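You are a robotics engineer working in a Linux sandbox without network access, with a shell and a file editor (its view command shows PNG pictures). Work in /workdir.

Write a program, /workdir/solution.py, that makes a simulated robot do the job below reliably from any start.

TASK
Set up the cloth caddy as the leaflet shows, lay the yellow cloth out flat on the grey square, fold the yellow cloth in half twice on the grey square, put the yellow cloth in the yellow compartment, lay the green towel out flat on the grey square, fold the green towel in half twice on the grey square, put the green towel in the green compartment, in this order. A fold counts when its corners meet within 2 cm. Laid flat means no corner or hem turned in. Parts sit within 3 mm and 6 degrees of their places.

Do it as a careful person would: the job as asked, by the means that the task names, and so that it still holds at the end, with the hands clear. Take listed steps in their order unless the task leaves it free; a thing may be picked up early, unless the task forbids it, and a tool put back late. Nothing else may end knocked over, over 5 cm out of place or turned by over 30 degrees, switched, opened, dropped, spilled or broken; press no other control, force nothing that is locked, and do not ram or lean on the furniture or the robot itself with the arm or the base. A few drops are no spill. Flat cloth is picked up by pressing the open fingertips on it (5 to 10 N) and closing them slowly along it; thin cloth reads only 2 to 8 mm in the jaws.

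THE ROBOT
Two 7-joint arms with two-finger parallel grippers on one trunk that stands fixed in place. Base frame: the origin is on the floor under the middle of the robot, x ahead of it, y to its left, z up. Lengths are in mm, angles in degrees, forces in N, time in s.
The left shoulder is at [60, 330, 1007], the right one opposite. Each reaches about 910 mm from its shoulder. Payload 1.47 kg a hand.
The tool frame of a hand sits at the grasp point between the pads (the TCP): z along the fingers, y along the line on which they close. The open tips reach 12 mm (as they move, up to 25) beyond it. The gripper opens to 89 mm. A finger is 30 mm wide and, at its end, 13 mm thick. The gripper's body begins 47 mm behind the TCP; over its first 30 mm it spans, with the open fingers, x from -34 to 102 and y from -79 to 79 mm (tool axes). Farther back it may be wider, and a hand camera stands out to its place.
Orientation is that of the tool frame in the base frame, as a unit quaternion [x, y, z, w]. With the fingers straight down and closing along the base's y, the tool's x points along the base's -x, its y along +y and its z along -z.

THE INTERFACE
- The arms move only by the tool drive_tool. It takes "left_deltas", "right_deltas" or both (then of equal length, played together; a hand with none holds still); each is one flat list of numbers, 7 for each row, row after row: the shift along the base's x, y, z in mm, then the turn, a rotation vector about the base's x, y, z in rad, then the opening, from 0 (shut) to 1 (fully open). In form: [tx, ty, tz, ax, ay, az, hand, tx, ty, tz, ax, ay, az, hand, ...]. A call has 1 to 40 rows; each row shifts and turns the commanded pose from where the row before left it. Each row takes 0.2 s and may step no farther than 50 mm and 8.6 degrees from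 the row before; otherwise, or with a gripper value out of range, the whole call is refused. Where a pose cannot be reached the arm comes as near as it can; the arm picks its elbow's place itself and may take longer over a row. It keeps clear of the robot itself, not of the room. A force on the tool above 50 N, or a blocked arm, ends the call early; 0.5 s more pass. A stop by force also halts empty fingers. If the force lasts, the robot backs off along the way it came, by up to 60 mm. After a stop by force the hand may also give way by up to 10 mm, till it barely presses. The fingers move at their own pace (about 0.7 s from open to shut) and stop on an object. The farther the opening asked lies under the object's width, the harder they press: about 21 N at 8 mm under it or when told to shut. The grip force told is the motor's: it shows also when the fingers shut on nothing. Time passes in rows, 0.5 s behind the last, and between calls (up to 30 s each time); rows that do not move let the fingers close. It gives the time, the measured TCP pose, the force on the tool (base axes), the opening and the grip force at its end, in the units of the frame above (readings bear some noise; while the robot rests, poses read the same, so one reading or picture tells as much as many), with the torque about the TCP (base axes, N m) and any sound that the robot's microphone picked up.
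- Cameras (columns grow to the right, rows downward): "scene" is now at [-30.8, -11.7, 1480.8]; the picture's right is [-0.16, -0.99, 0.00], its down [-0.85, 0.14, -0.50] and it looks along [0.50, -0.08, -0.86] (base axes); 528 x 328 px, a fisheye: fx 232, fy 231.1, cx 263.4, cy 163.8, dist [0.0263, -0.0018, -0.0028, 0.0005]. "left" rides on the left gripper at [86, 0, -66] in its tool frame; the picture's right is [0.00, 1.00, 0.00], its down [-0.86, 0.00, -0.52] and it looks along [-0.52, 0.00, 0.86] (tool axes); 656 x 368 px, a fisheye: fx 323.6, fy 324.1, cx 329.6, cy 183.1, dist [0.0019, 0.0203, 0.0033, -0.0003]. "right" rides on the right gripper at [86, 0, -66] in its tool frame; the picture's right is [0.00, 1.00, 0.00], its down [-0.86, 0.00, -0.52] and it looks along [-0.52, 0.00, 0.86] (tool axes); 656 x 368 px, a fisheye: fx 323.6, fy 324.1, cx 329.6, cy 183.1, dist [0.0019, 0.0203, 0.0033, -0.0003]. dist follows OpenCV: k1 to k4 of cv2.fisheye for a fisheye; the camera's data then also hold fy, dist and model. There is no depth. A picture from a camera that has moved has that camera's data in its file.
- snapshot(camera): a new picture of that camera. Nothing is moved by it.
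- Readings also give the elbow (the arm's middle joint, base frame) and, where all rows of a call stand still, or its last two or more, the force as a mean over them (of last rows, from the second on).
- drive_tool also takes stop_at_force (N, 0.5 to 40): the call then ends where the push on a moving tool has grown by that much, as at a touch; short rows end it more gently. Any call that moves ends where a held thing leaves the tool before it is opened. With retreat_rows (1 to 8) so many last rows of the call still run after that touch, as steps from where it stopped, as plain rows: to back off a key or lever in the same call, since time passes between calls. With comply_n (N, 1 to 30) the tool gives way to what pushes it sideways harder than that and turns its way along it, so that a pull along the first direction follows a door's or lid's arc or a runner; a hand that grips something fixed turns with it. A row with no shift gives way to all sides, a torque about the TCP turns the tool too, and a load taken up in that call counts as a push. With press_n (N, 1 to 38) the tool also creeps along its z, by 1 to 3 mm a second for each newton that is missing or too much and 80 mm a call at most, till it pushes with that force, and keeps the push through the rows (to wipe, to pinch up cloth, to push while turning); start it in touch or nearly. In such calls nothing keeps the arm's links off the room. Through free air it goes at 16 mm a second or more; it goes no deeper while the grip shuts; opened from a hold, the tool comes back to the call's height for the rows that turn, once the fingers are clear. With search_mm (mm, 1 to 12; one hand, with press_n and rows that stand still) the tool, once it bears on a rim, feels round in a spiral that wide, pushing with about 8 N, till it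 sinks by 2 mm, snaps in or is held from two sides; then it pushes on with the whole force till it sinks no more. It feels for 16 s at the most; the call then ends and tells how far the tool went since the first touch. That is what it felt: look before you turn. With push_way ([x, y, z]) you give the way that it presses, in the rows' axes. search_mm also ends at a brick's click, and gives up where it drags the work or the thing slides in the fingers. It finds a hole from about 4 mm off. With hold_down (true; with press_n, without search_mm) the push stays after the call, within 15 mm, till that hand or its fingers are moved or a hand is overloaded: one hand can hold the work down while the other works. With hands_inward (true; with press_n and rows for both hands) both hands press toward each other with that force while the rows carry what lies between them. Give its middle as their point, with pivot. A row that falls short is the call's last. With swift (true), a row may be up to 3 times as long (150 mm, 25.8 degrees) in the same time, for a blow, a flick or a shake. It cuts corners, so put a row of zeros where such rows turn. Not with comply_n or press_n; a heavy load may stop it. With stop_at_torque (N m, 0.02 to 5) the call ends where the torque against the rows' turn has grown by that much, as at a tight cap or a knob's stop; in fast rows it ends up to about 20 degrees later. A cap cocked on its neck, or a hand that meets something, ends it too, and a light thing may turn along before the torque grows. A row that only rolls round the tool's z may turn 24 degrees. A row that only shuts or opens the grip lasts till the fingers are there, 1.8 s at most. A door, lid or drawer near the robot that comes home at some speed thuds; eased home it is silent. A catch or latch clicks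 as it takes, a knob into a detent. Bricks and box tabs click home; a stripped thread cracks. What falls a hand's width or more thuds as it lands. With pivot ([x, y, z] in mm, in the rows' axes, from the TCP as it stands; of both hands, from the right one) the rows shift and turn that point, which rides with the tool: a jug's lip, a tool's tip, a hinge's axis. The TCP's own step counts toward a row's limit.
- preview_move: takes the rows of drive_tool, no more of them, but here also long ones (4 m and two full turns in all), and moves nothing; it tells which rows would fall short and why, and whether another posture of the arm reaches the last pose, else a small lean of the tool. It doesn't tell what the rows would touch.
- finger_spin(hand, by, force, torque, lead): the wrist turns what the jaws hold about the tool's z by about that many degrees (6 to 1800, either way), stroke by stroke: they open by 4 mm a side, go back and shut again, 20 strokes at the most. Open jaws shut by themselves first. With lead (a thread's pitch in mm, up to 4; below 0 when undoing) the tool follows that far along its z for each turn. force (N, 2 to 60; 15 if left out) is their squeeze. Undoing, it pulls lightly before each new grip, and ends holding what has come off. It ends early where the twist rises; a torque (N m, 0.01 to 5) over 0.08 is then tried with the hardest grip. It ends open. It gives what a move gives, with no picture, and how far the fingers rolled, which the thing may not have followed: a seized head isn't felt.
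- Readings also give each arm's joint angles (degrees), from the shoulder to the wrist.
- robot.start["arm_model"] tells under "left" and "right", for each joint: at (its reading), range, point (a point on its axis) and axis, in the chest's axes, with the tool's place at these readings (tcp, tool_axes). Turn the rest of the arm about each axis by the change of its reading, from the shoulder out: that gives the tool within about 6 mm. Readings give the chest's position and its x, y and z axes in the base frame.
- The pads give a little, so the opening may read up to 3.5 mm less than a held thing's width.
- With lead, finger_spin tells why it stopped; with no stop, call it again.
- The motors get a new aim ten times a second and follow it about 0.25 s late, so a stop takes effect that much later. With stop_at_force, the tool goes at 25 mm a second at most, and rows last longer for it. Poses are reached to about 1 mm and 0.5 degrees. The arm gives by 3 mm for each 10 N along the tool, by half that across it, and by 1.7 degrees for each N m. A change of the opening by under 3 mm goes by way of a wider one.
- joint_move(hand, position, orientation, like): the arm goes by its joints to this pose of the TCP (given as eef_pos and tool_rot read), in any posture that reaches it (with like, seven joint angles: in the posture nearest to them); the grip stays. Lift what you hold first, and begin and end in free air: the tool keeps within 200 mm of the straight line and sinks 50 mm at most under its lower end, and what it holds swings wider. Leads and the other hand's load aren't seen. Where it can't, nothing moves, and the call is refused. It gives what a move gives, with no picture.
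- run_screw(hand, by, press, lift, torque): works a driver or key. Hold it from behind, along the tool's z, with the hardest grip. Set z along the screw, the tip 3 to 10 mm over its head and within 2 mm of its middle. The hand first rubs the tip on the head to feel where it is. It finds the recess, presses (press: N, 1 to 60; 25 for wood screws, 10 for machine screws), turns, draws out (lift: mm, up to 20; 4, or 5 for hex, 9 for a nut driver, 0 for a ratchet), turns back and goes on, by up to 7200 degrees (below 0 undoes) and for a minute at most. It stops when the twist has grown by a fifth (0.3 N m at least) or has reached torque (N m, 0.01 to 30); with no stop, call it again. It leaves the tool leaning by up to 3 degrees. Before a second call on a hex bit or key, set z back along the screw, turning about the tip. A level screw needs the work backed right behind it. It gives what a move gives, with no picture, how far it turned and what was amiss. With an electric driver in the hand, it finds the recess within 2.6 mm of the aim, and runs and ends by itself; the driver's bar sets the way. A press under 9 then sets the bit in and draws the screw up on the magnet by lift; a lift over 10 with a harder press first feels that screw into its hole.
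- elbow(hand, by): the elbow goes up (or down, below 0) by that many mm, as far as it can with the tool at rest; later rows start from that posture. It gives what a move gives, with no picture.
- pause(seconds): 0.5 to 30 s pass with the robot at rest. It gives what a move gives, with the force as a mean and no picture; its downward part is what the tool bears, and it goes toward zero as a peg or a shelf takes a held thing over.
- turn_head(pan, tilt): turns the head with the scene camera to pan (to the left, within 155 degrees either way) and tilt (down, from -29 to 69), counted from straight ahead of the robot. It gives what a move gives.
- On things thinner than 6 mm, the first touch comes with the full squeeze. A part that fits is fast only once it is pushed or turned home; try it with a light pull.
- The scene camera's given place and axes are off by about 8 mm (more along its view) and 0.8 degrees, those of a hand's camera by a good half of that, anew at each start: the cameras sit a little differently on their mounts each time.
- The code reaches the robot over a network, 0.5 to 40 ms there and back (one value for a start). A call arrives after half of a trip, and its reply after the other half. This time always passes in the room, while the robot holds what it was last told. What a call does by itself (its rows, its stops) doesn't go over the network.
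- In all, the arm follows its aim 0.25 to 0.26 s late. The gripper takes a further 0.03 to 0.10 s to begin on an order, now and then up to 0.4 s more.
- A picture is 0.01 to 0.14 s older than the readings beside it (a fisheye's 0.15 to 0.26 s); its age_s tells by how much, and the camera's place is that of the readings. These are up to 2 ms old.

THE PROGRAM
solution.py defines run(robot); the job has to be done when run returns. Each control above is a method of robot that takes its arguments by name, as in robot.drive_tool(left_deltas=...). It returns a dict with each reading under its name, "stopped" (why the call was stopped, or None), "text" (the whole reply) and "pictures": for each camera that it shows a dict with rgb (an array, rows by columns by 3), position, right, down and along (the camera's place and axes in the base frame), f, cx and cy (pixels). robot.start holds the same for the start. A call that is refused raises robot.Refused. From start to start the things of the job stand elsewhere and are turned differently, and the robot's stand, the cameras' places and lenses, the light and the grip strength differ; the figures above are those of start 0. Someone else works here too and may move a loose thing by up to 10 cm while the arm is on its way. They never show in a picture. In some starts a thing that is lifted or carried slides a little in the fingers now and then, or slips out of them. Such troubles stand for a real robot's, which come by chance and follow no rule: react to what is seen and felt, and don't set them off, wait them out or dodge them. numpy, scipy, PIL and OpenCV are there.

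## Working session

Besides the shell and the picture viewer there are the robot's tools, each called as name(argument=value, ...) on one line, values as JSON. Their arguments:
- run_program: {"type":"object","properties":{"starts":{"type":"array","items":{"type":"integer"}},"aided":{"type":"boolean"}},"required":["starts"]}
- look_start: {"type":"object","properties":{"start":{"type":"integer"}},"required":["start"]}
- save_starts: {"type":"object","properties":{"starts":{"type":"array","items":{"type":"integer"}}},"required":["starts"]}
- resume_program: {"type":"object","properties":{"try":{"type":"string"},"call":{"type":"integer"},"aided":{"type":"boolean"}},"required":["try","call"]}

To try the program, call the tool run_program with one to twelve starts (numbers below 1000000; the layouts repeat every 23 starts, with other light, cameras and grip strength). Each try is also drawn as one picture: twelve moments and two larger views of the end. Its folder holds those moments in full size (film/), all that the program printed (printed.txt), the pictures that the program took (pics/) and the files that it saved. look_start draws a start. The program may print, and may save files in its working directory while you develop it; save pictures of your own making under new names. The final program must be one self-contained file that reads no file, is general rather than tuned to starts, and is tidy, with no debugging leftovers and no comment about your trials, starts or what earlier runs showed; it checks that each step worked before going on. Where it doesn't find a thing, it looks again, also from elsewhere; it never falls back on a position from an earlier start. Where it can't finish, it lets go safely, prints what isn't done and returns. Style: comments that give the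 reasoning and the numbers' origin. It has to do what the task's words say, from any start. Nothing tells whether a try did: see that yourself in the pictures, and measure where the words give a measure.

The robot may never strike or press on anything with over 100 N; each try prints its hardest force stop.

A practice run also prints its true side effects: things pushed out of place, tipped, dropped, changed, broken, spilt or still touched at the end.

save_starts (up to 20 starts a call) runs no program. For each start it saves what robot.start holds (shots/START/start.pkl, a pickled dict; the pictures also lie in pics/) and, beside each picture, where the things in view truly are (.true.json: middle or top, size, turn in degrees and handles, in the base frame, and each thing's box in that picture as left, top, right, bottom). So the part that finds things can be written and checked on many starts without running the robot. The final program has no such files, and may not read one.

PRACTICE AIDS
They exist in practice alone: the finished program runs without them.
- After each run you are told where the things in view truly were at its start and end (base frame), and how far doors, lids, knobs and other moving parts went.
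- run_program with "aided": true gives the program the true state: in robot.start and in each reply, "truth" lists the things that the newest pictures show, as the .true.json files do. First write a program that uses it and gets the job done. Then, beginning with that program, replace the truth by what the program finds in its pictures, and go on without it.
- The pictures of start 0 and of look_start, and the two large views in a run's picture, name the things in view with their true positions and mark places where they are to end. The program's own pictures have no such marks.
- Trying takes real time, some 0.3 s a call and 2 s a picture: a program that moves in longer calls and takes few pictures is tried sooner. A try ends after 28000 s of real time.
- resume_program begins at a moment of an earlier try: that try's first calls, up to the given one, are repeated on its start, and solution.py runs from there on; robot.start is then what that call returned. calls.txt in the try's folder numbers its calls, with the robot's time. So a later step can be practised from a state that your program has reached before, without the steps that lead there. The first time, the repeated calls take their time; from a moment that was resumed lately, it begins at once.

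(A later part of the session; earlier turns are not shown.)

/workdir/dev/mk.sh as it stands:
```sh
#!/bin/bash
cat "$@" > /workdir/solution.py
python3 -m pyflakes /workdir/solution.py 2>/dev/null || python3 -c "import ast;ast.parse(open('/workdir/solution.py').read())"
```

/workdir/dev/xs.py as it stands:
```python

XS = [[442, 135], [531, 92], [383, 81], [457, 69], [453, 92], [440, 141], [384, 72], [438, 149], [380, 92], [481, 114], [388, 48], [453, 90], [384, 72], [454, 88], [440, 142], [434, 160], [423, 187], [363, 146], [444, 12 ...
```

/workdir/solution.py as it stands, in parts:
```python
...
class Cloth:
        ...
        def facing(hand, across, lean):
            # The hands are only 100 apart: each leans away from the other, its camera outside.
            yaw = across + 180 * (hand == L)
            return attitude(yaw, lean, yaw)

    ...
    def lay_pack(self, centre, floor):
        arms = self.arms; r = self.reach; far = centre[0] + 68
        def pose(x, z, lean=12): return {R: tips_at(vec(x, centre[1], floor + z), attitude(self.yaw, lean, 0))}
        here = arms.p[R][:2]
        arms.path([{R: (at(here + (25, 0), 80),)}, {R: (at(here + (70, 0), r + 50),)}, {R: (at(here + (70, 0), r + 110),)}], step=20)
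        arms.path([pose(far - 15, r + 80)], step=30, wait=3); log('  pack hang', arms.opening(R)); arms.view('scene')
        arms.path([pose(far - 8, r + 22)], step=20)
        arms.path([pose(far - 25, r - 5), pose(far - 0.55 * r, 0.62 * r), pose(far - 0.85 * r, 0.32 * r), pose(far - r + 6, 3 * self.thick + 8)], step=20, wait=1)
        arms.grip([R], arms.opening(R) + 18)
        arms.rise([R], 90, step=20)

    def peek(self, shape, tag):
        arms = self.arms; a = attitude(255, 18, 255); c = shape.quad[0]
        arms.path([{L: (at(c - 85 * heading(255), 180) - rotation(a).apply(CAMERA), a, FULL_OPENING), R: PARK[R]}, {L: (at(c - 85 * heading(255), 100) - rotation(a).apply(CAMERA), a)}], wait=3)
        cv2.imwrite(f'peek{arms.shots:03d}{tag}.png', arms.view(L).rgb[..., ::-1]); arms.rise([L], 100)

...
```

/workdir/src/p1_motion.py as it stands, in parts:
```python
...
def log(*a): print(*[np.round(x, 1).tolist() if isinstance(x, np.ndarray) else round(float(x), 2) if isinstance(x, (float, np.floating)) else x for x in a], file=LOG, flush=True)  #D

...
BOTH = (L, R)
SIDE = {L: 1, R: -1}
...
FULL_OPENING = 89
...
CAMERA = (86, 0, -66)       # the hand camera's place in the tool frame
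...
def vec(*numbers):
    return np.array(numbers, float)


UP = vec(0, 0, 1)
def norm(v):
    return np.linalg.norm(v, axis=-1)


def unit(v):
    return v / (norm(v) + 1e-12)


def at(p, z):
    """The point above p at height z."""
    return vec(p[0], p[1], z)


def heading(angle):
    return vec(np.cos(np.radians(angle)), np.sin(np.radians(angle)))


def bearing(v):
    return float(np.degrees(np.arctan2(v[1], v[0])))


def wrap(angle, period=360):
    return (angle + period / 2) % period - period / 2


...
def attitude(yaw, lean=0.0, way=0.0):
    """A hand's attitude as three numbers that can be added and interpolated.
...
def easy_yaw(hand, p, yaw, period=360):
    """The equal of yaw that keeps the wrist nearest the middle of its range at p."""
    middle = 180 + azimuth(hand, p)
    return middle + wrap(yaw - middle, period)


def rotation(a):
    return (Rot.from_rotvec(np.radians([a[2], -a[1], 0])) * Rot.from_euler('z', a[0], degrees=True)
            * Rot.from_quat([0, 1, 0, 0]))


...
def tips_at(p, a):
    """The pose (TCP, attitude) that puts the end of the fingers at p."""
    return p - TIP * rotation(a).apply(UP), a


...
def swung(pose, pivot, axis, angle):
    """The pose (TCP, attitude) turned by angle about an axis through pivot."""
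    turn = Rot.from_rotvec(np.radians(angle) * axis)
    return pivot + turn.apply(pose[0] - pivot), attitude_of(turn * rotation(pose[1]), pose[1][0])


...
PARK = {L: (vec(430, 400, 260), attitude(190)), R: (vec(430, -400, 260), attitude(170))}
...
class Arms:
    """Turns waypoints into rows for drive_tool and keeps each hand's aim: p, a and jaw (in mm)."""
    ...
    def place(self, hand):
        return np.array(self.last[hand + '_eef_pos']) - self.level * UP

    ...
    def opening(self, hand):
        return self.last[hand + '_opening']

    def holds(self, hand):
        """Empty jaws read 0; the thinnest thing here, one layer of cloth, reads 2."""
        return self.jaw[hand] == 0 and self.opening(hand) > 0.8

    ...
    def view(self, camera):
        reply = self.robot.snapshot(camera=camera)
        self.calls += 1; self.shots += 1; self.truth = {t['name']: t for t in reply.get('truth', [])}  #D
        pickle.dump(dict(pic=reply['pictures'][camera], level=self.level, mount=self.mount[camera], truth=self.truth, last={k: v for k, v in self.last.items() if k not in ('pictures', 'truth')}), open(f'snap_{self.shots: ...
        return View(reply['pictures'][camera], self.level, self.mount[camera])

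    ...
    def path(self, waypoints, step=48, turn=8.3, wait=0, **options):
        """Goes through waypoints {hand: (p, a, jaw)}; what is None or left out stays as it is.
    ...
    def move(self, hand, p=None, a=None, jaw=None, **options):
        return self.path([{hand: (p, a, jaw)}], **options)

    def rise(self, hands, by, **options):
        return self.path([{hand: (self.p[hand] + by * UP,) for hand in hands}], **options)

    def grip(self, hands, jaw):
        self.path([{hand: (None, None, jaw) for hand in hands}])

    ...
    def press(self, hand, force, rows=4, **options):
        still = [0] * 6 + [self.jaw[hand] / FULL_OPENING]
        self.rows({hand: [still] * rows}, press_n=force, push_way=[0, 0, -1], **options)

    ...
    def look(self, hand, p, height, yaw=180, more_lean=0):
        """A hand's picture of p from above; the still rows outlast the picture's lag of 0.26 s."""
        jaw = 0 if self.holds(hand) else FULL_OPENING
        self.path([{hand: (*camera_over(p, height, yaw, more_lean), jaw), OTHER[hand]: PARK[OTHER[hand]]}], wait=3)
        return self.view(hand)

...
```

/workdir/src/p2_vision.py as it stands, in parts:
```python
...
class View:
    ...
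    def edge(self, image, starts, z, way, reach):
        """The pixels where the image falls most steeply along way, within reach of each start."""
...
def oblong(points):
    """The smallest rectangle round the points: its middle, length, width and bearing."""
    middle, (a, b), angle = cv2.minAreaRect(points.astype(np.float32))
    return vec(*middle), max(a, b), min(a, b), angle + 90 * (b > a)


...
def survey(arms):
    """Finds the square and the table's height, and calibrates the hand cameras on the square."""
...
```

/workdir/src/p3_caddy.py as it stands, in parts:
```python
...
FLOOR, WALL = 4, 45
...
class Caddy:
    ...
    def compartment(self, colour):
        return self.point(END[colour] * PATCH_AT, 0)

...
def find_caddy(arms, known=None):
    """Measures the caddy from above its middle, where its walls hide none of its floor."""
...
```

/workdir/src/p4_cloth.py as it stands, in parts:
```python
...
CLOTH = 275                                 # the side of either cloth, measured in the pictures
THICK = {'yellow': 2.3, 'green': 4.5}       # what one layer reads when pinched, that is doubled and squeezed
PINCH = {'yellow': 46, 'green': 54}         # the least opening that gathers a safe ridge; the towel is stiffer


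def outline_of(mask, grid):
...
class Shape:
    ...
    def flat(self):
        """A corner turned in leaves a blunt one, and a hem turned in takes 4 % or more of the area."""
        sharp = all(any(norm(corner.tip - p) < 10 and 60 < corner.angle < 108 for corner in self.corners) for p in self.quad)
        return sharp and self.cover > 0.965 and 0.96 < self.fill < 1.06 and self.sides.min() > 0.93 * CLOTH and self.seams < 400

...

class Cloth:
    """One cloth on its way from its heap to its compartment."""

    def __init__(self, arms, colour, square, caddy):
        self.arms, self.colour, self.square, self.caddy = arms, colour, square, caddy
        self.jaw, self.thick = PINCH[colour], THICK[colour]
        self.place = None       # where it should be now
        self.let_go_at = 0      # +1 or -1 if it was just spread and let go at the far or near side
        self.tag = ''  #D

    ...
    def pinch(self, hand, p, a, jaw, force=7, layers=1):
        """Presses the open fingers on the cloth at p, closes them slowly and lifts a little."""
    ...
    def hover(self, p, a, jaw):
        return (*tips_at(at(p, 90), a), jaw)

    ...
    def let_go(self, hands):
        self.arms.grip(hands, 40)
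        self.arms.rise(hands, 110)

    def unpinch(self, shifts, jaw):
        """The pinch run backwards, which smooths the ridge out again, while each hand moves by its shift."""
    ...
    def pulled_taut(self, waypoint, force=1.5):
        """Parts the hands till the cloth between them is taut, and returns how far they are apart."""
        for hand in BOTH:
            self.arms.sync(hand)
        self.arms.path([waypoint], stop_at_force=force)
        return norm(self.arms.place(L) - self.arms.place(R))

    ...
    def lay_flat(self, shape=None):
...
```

View /workdir/dev/t.png

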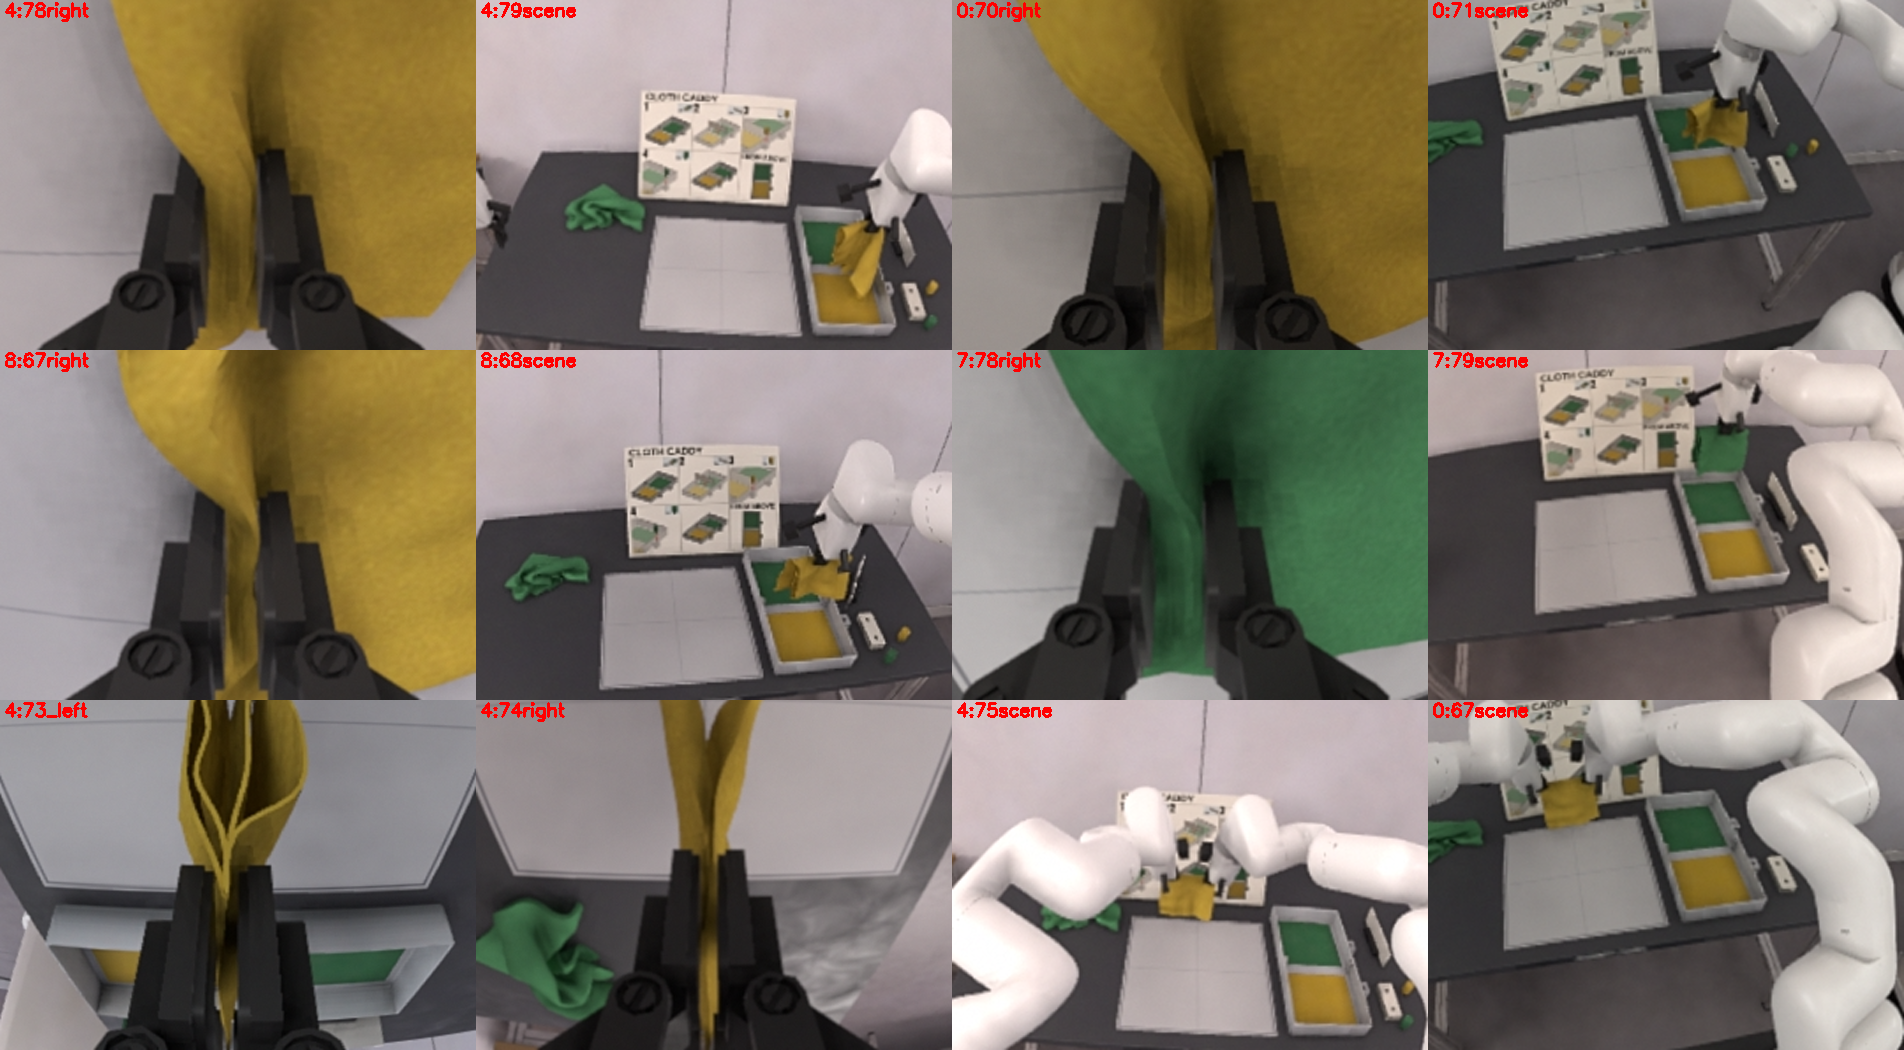

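```bash
cd /workdir/src; cat > p5_fold.py <<'E'

    # -- folding: both hands lift the cloth by the ends of the crease, and lay it down as it hangs

    def lay_folded(self, pose):
        """pose(by, z, down) holds the crease by that much before its place. The hems land first, swung outward."""
        arms, half = self.arms, CLOTH / 2
        if not (arms.path([pose(half + 72, half + 42, 0)], step=35, wait=3) and arms.holds(L) and arms.holds(R)):
            return False
        log('  hang', arms.opening(L), arms.opening(R))  #D
        swing = ((half + 52, half + 22, 0), (half - 15, half - 28, 0.2), (70, 65, 0.6), (35, 45, 1), (12, 39, 1), (0, 38, 1))
        if not arms.path([pose(*point) for point in swing], step=140, turn=20, swift=True, wait=1):
            return False
        # Drawn back half open, the upper fingers stroke the gathered ridge down flat.
        arms.grip(BOTH, 27)
        arms.path([pose(-38, 42, 1), pose(-52, 110, 1)], step=20)
        return True

    def fold_once(self, shape):
        """The strip is laid at a slant, so that each hand can get at one of its long edges."""
        arms, quad = self.arms, shape.quad
        along = unit(quad[0] + quad[3] - quad[1] - quad[2])
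        places = {hand: shape.edge(quad.mean(0), SIDE[hand] * along) - 18 * SIDE[hand] * along for hand in BOTH}
        a = attitude(bearing(along))
        arms.path([{hand: self.hover(places[hand], a, self.jaw) for hand in BOTH}])
        if not all(self.pinch(hand, places[hand], a, self.jaw) for hand in BOTH):
            return False

        def both(middle, z, width, turn=0, lean=0):
            return {hand: (at(middle + SIDE[hand] * heading(90 + turn) * width / 2, z), attitude(90 + turn, lean, turn)) for hand in BOTH}

        middle, width = (places[L] + places[R]) / 2, norm(places[L] - places[R])
        arms.path([both(middle, CLOTH / 2 + 48, width - 3)], step=30)
        width = self.pulled_taut(both(middle, CLOTH / 2 + 48, width + 20)) - 4
        self.place = self.square + (-12, np.clip(-self.square[1] / 5, -10, 10))
        crease = self.place - (CLOTH / 4 - 12) * heading(SLANT)
        return self.lay_folded(lambda by, z, down: both(crease + by * heading(SLANT), z, width, SLANT, 35))

    def pinch_both_layers(self, hand, p, a, jaw):
        """The lower layer is only dragged along by the upper one, so it may stay behind or bunch up.

        The jaws tell: two clean layers read twice as much as one.
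        """
        for more in (0, -7, 5, -13):
            if self.pinch(hand, p, a, jaw + more, 14, 2) and 1.9 < self.arms.opening(hand) / self.thick < 2.45:
                return True
            self.unpinch({hand: vec(0, 0)}, jaw + more)
        return self.pinch(hand, p, a, jaw, 14, 2)

    def fold_again(self, shape):
        arms = self.arms
        middle, _, _, angle = oblong(shape.outline)
        across = SLANT + wrap(angle + 90 - SLANT, 180)
        middle = middle + 2 * heading(across - 90)      # the lower half is drawn a little short as it lands
        # The left hand has the open edge: it gathers more, and farther in, to get the lower layer too.
        jaws, insets = {L: 78, R: 62}, {L: 30, R: 22}
        places = {hand: shape.edge(middle, SIDE[hand] * heading(across)) - insets[hand] * SIDE[hand] * heading(across) for hand in BOTH}
        above = {hand: self.hover(places[hand], facing(hand, across), jaws[hand]) for hand in BOTH}
        arms.path([{hand: (p + vec(0, 100 * SIDE[hand], 60), a, jaw) for hand, (p, a, jaw) in above.items()}, above])
        if not all(self.pinch_both_layers(hand, places[hand], facing(hand, across), jaws[hand]) for hand in BOTH):
            return False
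        arms.view(L); arms.view(R)  #D
        middle, width = (arms.p[L] + arms.p[R])[:2] / 2, norm(arms.p[L] - arms.p[R])
        self.place = self.square + (-5, -self.square[1] / 2)
        arms.path([side_by_side(at(middle, 110), width, across), side_by_side(at(middle - (20, 0), CLOTH / 2 + 52), width, across, 12),
                   side_by_side(at(self.place, CLOTH / 2 + 52), width, 90, 15)], step=30)
        crease = self.place - (CLOTH / 4 - 12, 0)
        if not self.lay_folded(lambda by, z, down: side_by_side(at(crease + (by, 0), z), width, 90, 25 + 10 * down)):
            return False
        self.part_hands()
        return True

    def part_hands(self):
        self.arms.path([{hand: (self.arms.p[hand] + vec(0, 100 * SIDE[hand], 60),) for hand in BOTH}])
E
python3 - <<'E'
s=open('/workdir/src/p4_cloth.py').read()
s=s.replace('''class Cloth:
    """One cloth''','''def facing(hand, across=90):
    """For hands only 100 apart along the bearing across: each leans away from the other, its camera outside."""
    yaw = across + 180 * (hand == L)
    return attitude(yaw, 11, yaw)


def side_by_side(middle, width, across=90, lean=0):
    return {hand: (middle + SIDE[hand] * at(heading(across), 0) * width / 2, facing(hand, across) + attitude(0, lean, 0)) for hand in BOTH}


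class Cloth:
    """One cloth''')
s=s.replace("the towel is stiffer\n","the towel is stiffer\nSLANT = 50                                  # the bearing across the cloth when it is folded once\n")
open('/workdir/src/p4_cloth.py','w').write(s)
E
cat > x_stow.py <<'E'

    def scoop(self, hand, edge, u, a, jaw, h=1.5, force=9, gap=4, pics=False):
        """The far finger holds the pack down while the near one, on the table, pushes the spine up against it."""
        arms = self.arms; step_h = h * self.thick; axis = at(vec(u[1], -u[0]), 0)
        fixed = at(edge + (jaw - gap) * u, step_h + 15 * np.sin(np.radians(norm(a[1:]))))

        def pose(w, up=0):
            return {hand: (*swung(tips_at(fixed + up * UP - w / 2 * at(u, 0), a), fixed + up * UP, axis, np.degrees(step_h / (w + 13))), w)}

        arms.path([pose(jaw, 80), pose(jaw, 3 * self.thick + 9)])
        arms.move(hand, *pose(jaw, -12)[hand], stop_at_force=3)
        arms.press(hand, force, 3)
        dz = arms.p[hand][2] - pose(jaw)[hand][0][2]
        arms.path([pose(w, dz) for w in np.linspace(jaw, 4 * self.thick, 7)[1:]] + [{hand: (None, None, 0)}], wait=1, press_n=force, push_way=[0, 0, -1])
        o = arms.opening(hand)
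        if pics: arms.view(hand)
        arms.rise([hand], 14)
        log('  scoop', hand, jaw, 'dz', dz, 'open', o, arms.opening(hand), 'shot', arms.shots)
        return arms.holds(hand)

    def carry(self, shape, centre, floor, two, jaw, **kw):
        arms = self.arms; q = shape.quad; u = unit(q[0] + q[1] - q[2] - q[3]); v = vec(-u[1], u[0]); across = bearing(v); c = q.mean(0)
        r = CLOTH / 2 - jaw / 2; far = centre[0] + 68
        if two:
            edges = {hand: shape.edge(c + SIDE[hand] * 43 * v, -u) for hand in BOTH}
            above = {hand: self.hover(edges[hand] + (jaw / 2 - 4) * u, facing(hand, across), jaw) for hand in BOTH}
            arms.path([{hand: (p + vec(0, 100 * SIDE[hand], 60), a, w) for hand, (p, a, w) in above.items()}, above])
            if not all(self.scoop(hand, edges[hand], u, facing(hand, across), jaw, pics=hand == L, **kw) for hand in BOTH): return False
            hands = BOTH; width = norm(arms.p[L] - arms.p[R]); here = (arms.p[L] + arms.p[R])[:2] / 2
            def pose(x, y, z, lean=12):
                out = side_by_side(vec(x, y, z), width, 90, lean)
                out[L] = (out[L][0], out[L][1] + attitude(0, np.clip((-y - 250) / 15, 0, 10), -90))
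                return {hand: tips_at(*out[hand]) for hand in BOTH}
        else:
            arms.path([{L: PARK[L]}])
            yaw = easy_yaw(R, c, across, 180)
            if not self.scoop(R, shape.edge(c, -u), u, attitude(yaw), jaw, pics=True, **kw): return False
            hands = [R]; here = arms.p[R][:2]
            def pose(x, y, z, lean=12): return {R: tips_at(vec(x, y, z), attitude(yaw - bearing(u), lean, 0))}
        arms.path([pose(here[0] + 25, here[1], 55), pose(here[0] + 70, here[1], r + 25), pose(here[0] + 70, here[1], r + 75, 20)], step=20)
        y = centre[1]
        arms.path([pose(far - 15, y, floor + r + 75, 30)], step=30, wait=3); arms.view('scene')
        if two: arms.view(L)
        log('  pack hang', [arms.opening(h) for h in hands], 'shot', arms.shots)
        arms.path([pose(far - 8, y, floor + r + 22, 30)], step=20)
        arms.path([pose(far - 25, y, floor + r - 5, 28), pose(far - 0.55 * r, y, floor + 0.62 * r, 20), pose(far - 0.85 * r, y, floor + 0.32 * r), pose(far - r + 6, y, floor + 3 * self.thick + 8)], step=20, wait=1)
        arms.grip(hands, max(arms.opening(h) for h in hands) + 16)
        arms.rise(hands, 90, step=20)
        if two: self.part_hands()
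        return True

    def peek(self, shape, tag):
        arms = self.arms; a = attitude(255, 18, 255); c = shape.quad[0]
        arms.path([{L: (at(c - 85 * heading(255), 180) - rotation(a).apply(CAMERA), a, FULL_OPENING), R: PARK[R]}, {L: (at(c - 85 * heading(255), 100) - rotation(a).apply(CAMERA), a)}], wait=3)
        cv2.imwrite(f'peek{arms.shots:03d}{tag}.png', arms.view(L).rgb[..., ::-1]); arms.rise([L], 100)
E
cat > m_cloth.py <<'E'


STOWS = [dict(two=True, jaw=34), dict(two=False, jaw=34), dict(two=True, jaw=46), dict(two=False, jaw=48), dict(two=True, jaw=62), dict(two=False, jaw=66)]


def run(robot):
    arms = Arms(robot); k = int(np.argmin(norm(np.array(XS[:12]) + 0.5 - robot.start['left_eef_pos'][:2])))
    square = survey(arms); caddy = find_caddy(arms)
    colour = 'yellow'
    cloth = Cloth(arms, colour, square, caddy)
    shape = cloth.lay_flat()
    if not cloth.fold_once(shape): log('fold1 failed'); return
    cloth.tag = 'fold1'; shape = cloth.look(2)
    if not cloth.fold_again(shape): log('fold2 failed'); return
    cloth.tag = 'fold2'; shape = cloth.look(4); cloth.peek(shape, 'fold2')
    stow = STOWS[k % len(STOWS)]; log('STOW', stow)
    for n in range(3):
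        if shape.fill > 1.25 or oblong(shape.outline)[1] > 165: return
        if not cloth.carry(shape, square + (-5, -square[1] / 2) if n < 2 else caddy.compartment(colour), FLOOR * (n == 2), **stow): cloth.let_go(BOTH)
        if n < 2: cloth.tag = 'moved'; shape = cloth.look(4)
    cv2.imwrite('peek999stowed.png', arms.look(R, caddy.compartment(colour), 250).rgb[..., ::-1])
E
../dev/mk.sh p1_motion.py p2_vision.py p3_caddy.py p4_cloth.py p5_fold.py x_stow.py ../dev/xs.py m_cloth.py
cd /workdir; python3 - <<'E'
import solution as s, numpy as np
# check tilt sign: u=+x, near finger must go lower
u=s.vec(1,0); a=s.attitude(270); axis=s.at(s.vec(u[1],-u[0]),0); fixed=s.vec(0,0,4)
p,b=s.swung(s.tips_at(fixed-22*s.at(u,0),a),fixed,axis,4)
print(p,b, p+s.TIP*s.rotation(b).apply(s.UP))
E
rm -f log.txt
```

```text
[-23.64846707   0.          26.8059204 ] [270.   4.   0.] [-21.94640911   0.           2.46535758]
```

run_program(starts=[0,1,2,3,4,5,6,7,8,9,10,11], aided=true)

```text
start 0: the program ran to its end; ended at 282 s after 144 calls; force stops 0; side effects: none; picture: runs/023_start0/film.png
truly, at the start (base frame, mm): divider middle [739.0, -521.0, 770.0], turned -7.0 degrees; yellow marker peg middle [590.0, -596.0, 761.0], turned 106.0 degrees; green marker peg middle [582.0, -530.0, 761.0], turned 14.0 degrees; yellow cloth middle [539.0, 218.0, 762.0]; grey square top [605.0, -5.0, 740.0], turned -90.0 degrees; yellow compartment top [526.0, -300.0, 744.0], turned -90.0 degrees; green towel middle [786.0, 354.0, 759.0]; green compartment top [714.0, -300.0, 744.0], turned -90.0 degrees; marker holder middle [525.0, -480.0, 749.0], turned -90.0 degrees
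truly, at the end (base frame, mm): divider middle [739.0, -521.0, 770.0], turned -7.0 degrees; yellow marker peg middle [590.0, -596.0, 761.0], turned 106.0 degrees; green marker peg middle [582.0, -530.0, 761.0], turned 14.0 degrees; yellow cloth middle [583.0, 8.0, 745.0]; grey square top [605.0, -5.0, 740.0], turned -90.0 degrees; yellow compartment top [525.0, -303.0, 744.0], turned -89.0 degrees; green towel middle [786.0, 354.0, 759.0]; green compartment top [713.0, -301.0, 744.0], turned -89.0 degrees; marker holder middle [525.0, -480.0, 749.0], turned -90.0 degrees; cloth caddy middle [619.0, -315.0, 762.0], turned -89.0 degrees; leaflet middle [937.0, -44.0, 873.0], turned -87.0 degrees; slotted rest middle [739.0, -521.0, 748.0], turned -7.0 degrees

start 1: the program ran to its end; ended at 620 s after 301 calls; force stops 0; side effects: none; picture: runs/023_start1/film.png
truly, at the start (base frame, mm): divider middle [724.0, -602.0, 770.0], turned -1.0 degrees; yellow marker peg middle [625.0, -657.0, 761.0], turned -112.0 degrees; green marker peg middle [431.0, -628.0, 761.0], turned -150.0 degrees; yellow cloth middle [537.0, 207.0, 757.0]; grey square top [605.0, -105.0, 740.0], turned -90.0 degrees; yellow compartment top [526.0, -400.0, 744.0], turned -90.0 degrees; green towel middle [773.0, 208.0, 758.0]; green compartment top [714.0, -400.0, 744.0], turned -90.0 degrees; marker holder middle [525.0, -580.0, 749.0], turned -90.0 degrees
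truly, at the end (base frame, mm): divider middle [724.0, -602.0, 770.0], turned -1.0 degrees; yellow marker peg middle [625.0, -657.0, 761.0], turned -112.0 degrees; green marker peg middle [431.0, -628.0, 761.0], turned -150.0 degrees; yellow cloth middle [509.0, -55.0, 759.0]; grey square top [605.0, -105.0, 740.0], turned -90.0 degrees; yellow compartment top [526.0, -400.0, 744.0], turned -90.0 degrees; green towel middle [773.0, 208.0, 758.0]; green compartment top [714.0, -400.0, 744.0], turned -90.0 degrees; cloth caddy middle [620.0, -413.0, 762.0], turned -90.0 degrees; marker holder middle [525.0, -580.0, 749.0], turned -90.0 degrees; slotted rest middle [724.0, -602.0, 748.0], turned -1.0 degrees; leaflet middle [941.0, -176.0, 873.0], turned -91.0 degrees

start 2: the program ran to its end; ended at 270 s after 125 calls; force stops 0; side effects: cc duster is still touched; picture: runs/023_start2/film.png
truly, at the start (base frame, mm): divider middle [714.0, -561.0, 770.0], turned 34.0 degrees; yellow marker peg middle [417.0, -567.0, 761.0], turned -145.0 degrees; green marker peg middle [548.0, -619.0, 751.0], turned -39.0 degrees; yellow cloth middle [536.0, 214.0, 755.0]; grey square top [605.0, -55.0, 740.0], turned -90.0 degrees; yellow compartment top [526.0, -350.0, 744.0], turned -90.0 degrees; green towel middle [789.0, 264.0, 757.0]; green compartment top [714.0, -350.0, 744.0], turned -90.0 degrees; cloth caddy middle [620.0, -363.0, 762.0], turned -90.0 degrees
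truly, at the end (base frame, mm): divider middle [714.0, -561.0, 770.0], turned 34.0 degrees; yellow cloth middle [763.0, -28.0, 854.0]; grey square top [605.0, -55.0, 740.0], turned -90.0 degrees; yellow compartment top [526.0, -350.0, 744.0], turned -90.0 degrees; green towel middle [789.0, 264.0, 757.0]; green compartment top [714.0, -350.0, 744.0], turned -90.0 degrees; leaflet middle [931.0, -230.0, 873.0], turned -93.0 degrees; cloth caddy middle [620.0, -363.0, 762.0], turned -90.0 degrees

start 3: the program ran to its end; ended at 334 s after 167 calls; force stops 0; side effects: none; picture: runs/023_start3/film.png
truly, at the start (base frame, mm): divider middle [739.0, -569.0, 770.0], turned -24.0 degrees; yellow marker peg middle [510.0, -583.0, 761.0], turned -26.0 degrees; green marker peg middle [438.0, -555.0, 761.0], turned 67.0 degrees; yellow cloth middle [514.0, 287.0, 757.0]; grey square top [605.0, -55.0, 740.0], turned -90.0 degrees; yellow compartment top [526.0, -350.0, 744.0], turned -90.0 degrees; green towel middle [769.0, 258.0, 758.0]; green compartment top [714.0, -350.0, 744.0], turned -90.0 degrees; marker holder middle [525.0, -530.0, 749.0], turned -90.0 degrees
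truly, at the end (base frame, mm): divider middle [739.0, -569.0, 770.0], turned -24.0 degrees; yellow marker peg middle [510.0, -583.0, 761.0], turned -26.0 degrees; green marker peg middle [438.0, -555.0, 761.0], turned 67.0 degrees; yellow cloth middle [515.0, -344.0, 751.0]; grey square top [605.0, -55.0, 740.0], turned -90.0 degrees; yellow compartment top [526.0, -350.0, 744.0], turned -90.0 degrees; green towel middle [769.0, 258.0, 758.0]; green compartment top [714.0, -350.0, 744.0], turned -90.0 degrees; cloth caddy middle [620.0, -363.0, 762.0], turned -90.0 degrees; marker holder middle [525.0, -530.0, 749.0], turned -90.0 degrees; slotted rest middle [739.0, -569.0, 748.0], turned -24.0 degrees

start 4: the program ran to its end; ended at 304 s after 160 calls; force stops 0; side effects: cc duster is still touched; picture: runs/023_start4/film.png
truly, at the start (base frame, mm): divider middle [729.0, -552.0, 770.0], turned -1.0 degrees; yellow marker peg middle [555.0, -589.0, 761.0], turned -112.0 degrees; green marker peg middle [453.0, -551.0, 761.0], turned 149.0 degrees; yellow cloth middle [547.0, 284.0, 758.0]; grey square top [605.0, -55.0, 740.0], turned -90.0 degrees; yellow compartment top [526.0, -350.0, 744.0], turned -90.0 degrees; green towel middle [781.0, 273.0, 759.0]; green compartment top [714.0, -350.0, 744.0], turned -90.0 degrees; marker holder middle [525.0, -530.0, 749.0], turned -90.0 degrees
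truly, at the end (base frame, mm): divider middle [729.0, -552.0, 770.0], turned -1.0 degrees; yellow marker peg middle [555.0, -589.0, 761.0], turned -112.0 degrees; green marker peg middle [453.0, -551.0, 761.0], turned 149.0 degrees; yellow cloth middle [764.0, -28.0, 853.0]; grey square top [605.0, -55.0, 740.0], turned -90.0 degrees; yellow compartment top [526.0, -350.0, 744.0], turned -90.0 degrees; green towel middle [781.0, 273.0, 759.0]; green compartment top [714.0, -350.0, 744.0], turned -90.0 degrees; leaflet middle [949.0, -34.0, 873.0], turned -91.0 degrees; cloth caddy middle [620.0, -363.0, 762.0], turned -90.0 degrees

start 5: the program ran to its end; ended at 359 s after 187 calls; force stops 0; side effects: none; picture: runs/023_start5/film.png
truly, at the start (base frame, mm): divider middle [776.0, -426.0, 770.0], turned -3.0 degrees; yellow marker peg middle [614.0, -488.0, 751.0], turned -170.0 degrees; green marker peg middle [729.0, -565.0, 761.0], turned 67.0 degrees; yellow cloth middle [552.0, 352.0, 759.0]; grey square top [605.0, 45.0, 740.0], turned -90.0 degrees; yellow compartment top [526.0, -250.0, 744.0], turned -90.0 degrees; green towel middle [785.0, 368.0, 760.0]; green compartment top [714.0, -250.0, 744.0], turned -90.0 degrees; marker holder middle [575.0, -426.0, 749.0], turned -75.0 degrees
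truly, at the end (base frame, mm): divider middle [776.0, -426.0, 770.0], turned -3.0 degrees; yellow marker peg middle [614.0, -488.0, 751.0], turned -170.0 degrees; green marker peg middle [729.0, -565.0, 761.0], turned 67.0 degrees; yellow cloth middle [501.0, -250.0, 755.0]; grey square top [605.0, 45.0, 740.0], turned -90.0 degrees; yellow compartment top [524.0, -257.0, 744.0], turned -89.0 degrees; green towel middle [785.0, 368.0, 760.0]; green compartment top [712.0, -254.0, 744.0], turned -89.0 degrees; cloth caddy middle [618.0, -268.0, 762.0], turned -89.0 degrees; marker holder middle [575.0, -426.0, 749.0], turned -75.0 degrees; slotted rest middle [776.0, -426.0, 748.0], turned -3.0 degrees

start 6: the program ran to its end; ended at 352 s after 181 calls; force stops 0; side effects: none; picture: runs/023_start6/film.png
truly, at the start (base frame, mm): divider middle [684.0, -604.0, 770.0], turned 28.0 degrees; yellow marker peg middle [536.0, -552.0, 751.0], turned 172.0 degrees; green marker peg middle [498.0, -684.0, 761.0], turned 165.0 degrees; yellow cloth middle [538.0, 152.0, 756.0]; grey square top [605.0, -105.0, 740.0], turned -90.0 degrees; yellow compartment top [526.0, -400.0, 744.0], turned -90.0 degrees; green towel middle [792.0, 206.0, 758.0]; green compartment top [714.0, -400.0, 744.0], turned -90.0 degrees; marker holder middle [502.0, -590.0, 749.0], turned -103.0 degrees
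truly, at the end (base frame, mm): divider middle [684.0, -604.0, 770.0], turned 28.0 degrees; yellow marker peg middle [536.0, -552.0, 751.0], turned 172.0 degrees; green marker peg middle [498.0, -684.0, 761.0], turned 165.0 degrees; yellow cloth middle [616.0, -77.0, 751.0]; grey square top [605.0, -105.0, 740.0], turned -90.0 degrees; yellow compartment top [526.0, -400.0, 744.0], turned -90.0 degrees; green towel middle [788.0, 200.0, 757.0]; green compartment top [714.0, -400.0, 744.0], turned -90.0 degrees; cloth caddy middle [620.0, -413.0, 762.0], turned -90.0 degrees

start 7: the program ran to its end; ended at 428 s after 215 calls; force stops 0; side effects: none; picture: runs/023_start7/film.png
truly, at the start (base frame, mm): divider middle [679.0, -523.0, 770.0], turned -1.0 degrees; yellow marker peg middle [655.0, -598.0, 761.0], turned -159.0 degrees; green marker peg middle [485.0, -611.0, 751.0], turned 4.0 degrees; yellow cloth middle [553.0, 172.0, 758.0]; grey square top [605.0, -55.0, 740.0], turned -90.0 degrees; yellow compartment top [526.0, -350.0, 744.0], turned -90.0 degrees; green towel middle [770.0, 283.0, 758.0]; green compartment top [714.0, -350.0, 744.0], turned -90.0 degrees; cloth caddy middle [620.0, -363.0, 762.0], turned -90.0 degrees; marker holder middle [480.0, -546.0, 749.0], turned -86.0 degrees
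truly, at the end (base frame, mm): divider middle [679.0, -523.0, 770.0], turned -1.0 degrees; yellow marker peg middle [655.0, -598.0, 761.0], turned -159.0 degrees; green marker peg middle [485.0, -611.0, 751.0], turned 4.0 degrees; yellow cloth middle [529.0, -345.0, 753.0]; grey square top [605.0, -55.0, 740.0], turned -90.0 degrees; yellow compartment top [526.0, -350.0, 744.0], turned -90.0 degrees; green towel middle [770.0, 283.0, 758.0]; green compartment top [714.0, -350.0, 744.0], turned -90.0 degrees; cloth caddy middle [620.0, -363.0, 762.0], turned -90.0 degrees; marker holder middle [480.0, -546.0, 749.0], turned -86.0 degrees; slotted rest middle [679.0, -523.0, 748.0], turned -1.0 degrees

start 8: the program ran to its end; ended at 415 s after 221 calls; force stops 0; side effects: none; picture: runs/023_start8/film.png
truly, at the start (base frame, mm): divider middle [676.0, -542.0, 770.0], turned -35.0 degrees; yellow marker peg middle [492.0, -607.0, 761.0], turned 112.0 degrees; green marker peg middle [433.0, -541.0, 761.0], turned -164.0 degrees; yellow cloth middle [534.0, 263.0, 756.0]; grey square top [605.0, -55.0, 740.0], turned -90.0 degrees; yellow compartment top [526.0, -350.0, 744.0], turned -90.0 degrees; green towel middle [775.0, 284.0, 759.0]; green compartment top [714.0, -350.0, 744.0], turned -90.0 degrees; cloth caddy middle [620.0, -363.0, 762.0], turned -90.0 degrees
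truly, at the end (base frame, mm): divider middle [676.0, -542.0, 770.0], turned -35.0 degrees; yellow marker peg middle [492.0, -607.0, 761.0], turned 112.0 degrees; green marker peg middle [433.0, -541.0, 761.0], turned -164.0 degrees; yellow cloth middle [514.0, -345.0, 752.0]; grey square top [605.0, -55.0, 740.0], turned -90.0 degrees; yellow compartment top [521.0, -351.0, 744.0], turned -90.0 degrees; green towel middle [775.0, 284.0, 759.0]; green compartment top [709.0, -350.0, 744.0], turned -90.0 degrees; cloth caddy middle [615.0, -363.0, 762.0], turned -90.0 degrees; marker holder middle [525.0, -530.0, 749.0], turned -90.0 degrees; slotted rest middle [676.0, -542.0, 748.0], turned -35.0 degrees

start 9: the program ran to its end; ended at 442 s after 234 calls; force stops 0; side effects: none; picture: runs/023_start9/film.png
truly, at the start (base frame, mm): divider middle [689.0, -580.0, 770.0], turned -16.0 degrees; yellow marker peg middle [627.0, -502.0, 761.0], turned 3.0 degrees; green marker peg middle [596.0, -656.0, 761.0], turned 7.0 degrees; yellow cloth middle [510.0, 189.0, 757.0]; grey square top [605.0, -55.0, 740.0], turned -90.0 degrees; yellow compartment top [526.0, -350.0, 744.0], turned -90.0 degrees; green towel middle [804.0, 281.0, 759.0]; green compartment top [714.0, -350.0, 744.0], turned -90.0 degrees; cloth caddy middle [620.0, -363.0, 762.0], turned -90.0 degrees
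truly, at the end (base frame, mm): divider middle [689.0, -580.0, 770.0], turned -16.0 degrees; yellow marker peg middle [627.0, -502.0, 761.0], turned 3.0 degrees; green marker peg middle [596.0, -656.0, 761.0], turned 7.0 degrees; yellow cloth middle [522.0, -354.0, 751.0]; grey square top [605.0, -55.0, 740.0], turned -90.0 degrees; yellow compartment top [525.0, -351.0, 744.0], turned -90.0 degrees; green towel middle [804.0, 281.0, 759.0]; green compartment top [713.0, -350.0, 744.0], turned -90.0 degrees; cloth caddy middle [619.0, -364.0, 762.0], turned -90.0 degrees; marker holder middle [525.0, -530.0, 749.0], turned -90.0 degrees; slotted rest middle [689.0, -580.0, 748.0], turned -16.0 degrees

start 10: the program ran to its end; ended at 348 s after 189 calls; force stops 0; side effects: none; picture: runs/023_start10/film.png
truly, at the start (base frame, mm): divider middle [727.0, -517.0, 770.0], turned 10.0 degrees; yellow marker peg middle [438.0, -609.0, 761.0], turned 63.0 degrees; green marker peg middle [572.0, -627.0, 761.0], turned 49.0 degrees; yellow cloth middle [558.0, 264.0, 755.0]; grey square top [605.0, -55.0, 740.0], turned -90.0 degrees; yellow compartment top [526.0, -350.0, 744.0], turned -90.0 degrees; green towel middle [789.0, 248.0, 757.0]; green compartment top [714.0, -350.0, 744.0], turned -90.0 degrees; marker holder middle [525.0, -530.0, 749.0], turned -90.0 degrees
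truly, at the end (base frame, mm): divider middle [727.0, -517.0, 770.0], turned 10.0 degrees; yellow marker peg middle [438.0, -609.0, 761.0], turned 63.0 degrees; green marker peg middle [572.0, -627.0, 761.0], turned 49.0 degrees; yellow cloth middle [504.0, -347.0, 751.0]; grey square top [605.0, -55.0, 740.0], turned -90.0 degrees; yellow compartment top [526.0, -350.0, 744.0], turned -90.0 degrees; green towel middle [789.0, 248.0, 757.0]; green compartment top [714.0, -350.0, 744.0], turned -90.0 degrees; cloth caddy middle [620.0, -363.0, 762.0], turned -90.0 degrees; marker holder middle [525.0, -530.0, 749.0], turned -90.0 degrees; slotted rest middle [727.0, -517.0, 748.0], turned 10.0 degrees

start 11: the program ran to its end; ended at 388 s after 180 calls; force stops 0; side effects: none; picture: runs/023_start11/film.png
truly, at the start (base frame, mm): divider middle [693.0, -579.0, 770.0], turned 14.0 degrees; yellow marker peg middle [484.0, -670.0, 761.0], turned -122.0 degrees; green marker peg middle [580.0, -684.0, 761.0], turned -147.0 degrees; yellow cloth middle [537.0, 225.0, 757.0]; grey square top [605.0, -105.0, 740.0], turned -90.0 degrees; yellow compartment top [526.0, -400.0, 744.0], turned -90.0 degrees; green towel middle [754.0, 216.0, 758.0]; green compartment top [714.0, -400.0, 744.0], turned -90.0 degrees; cloth caddy middle [620.0, -413.0, 762.0], turned -90.0 degrees; marker holder middle [525.0, -580.0, 749.0], turned -90.0 degrees; slotted rest middle [693.0, -579.0, 748.0], turned 14.0 degrees; leaflet middle [937.0, -185.0, 873.0], turned -86.0 degrees
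truly, at the end (base frame, mm): divider middle [693.0, -579.0, 770.0], turned 14.0 degrees; yellow marker peg middle [484.0, -670.0, 761.0], turned -122.0 degrees; green marker peg middle [580.0, -684.0, 761.0], turned -147.0 degrees; yellow cloth middle [598.0, -42.0, 746.0]; grey square top [605.0, -105.0, 740.0], turned -90.0 degrees; yellow compartment top [526.0, -400.0, 744.0], turned -90.0 degrees; green towel middle [754.0, 216.0, 758.0]; green compartment top [714.0, -400.0, 744.0], turned -90.0 degrees; cloth caddy middle [620.0, -413.0, 762.0], turned -90.0 degrees; marker holder middle [525.0, -580.0, 749.0], turned -90.0 degrees; leaflet middle [937.0, -185.0, 873.0], turned -86.0 degrees; slotted rest middle [693.0, -579.0, 748.0], turned 14.0 degrees
```

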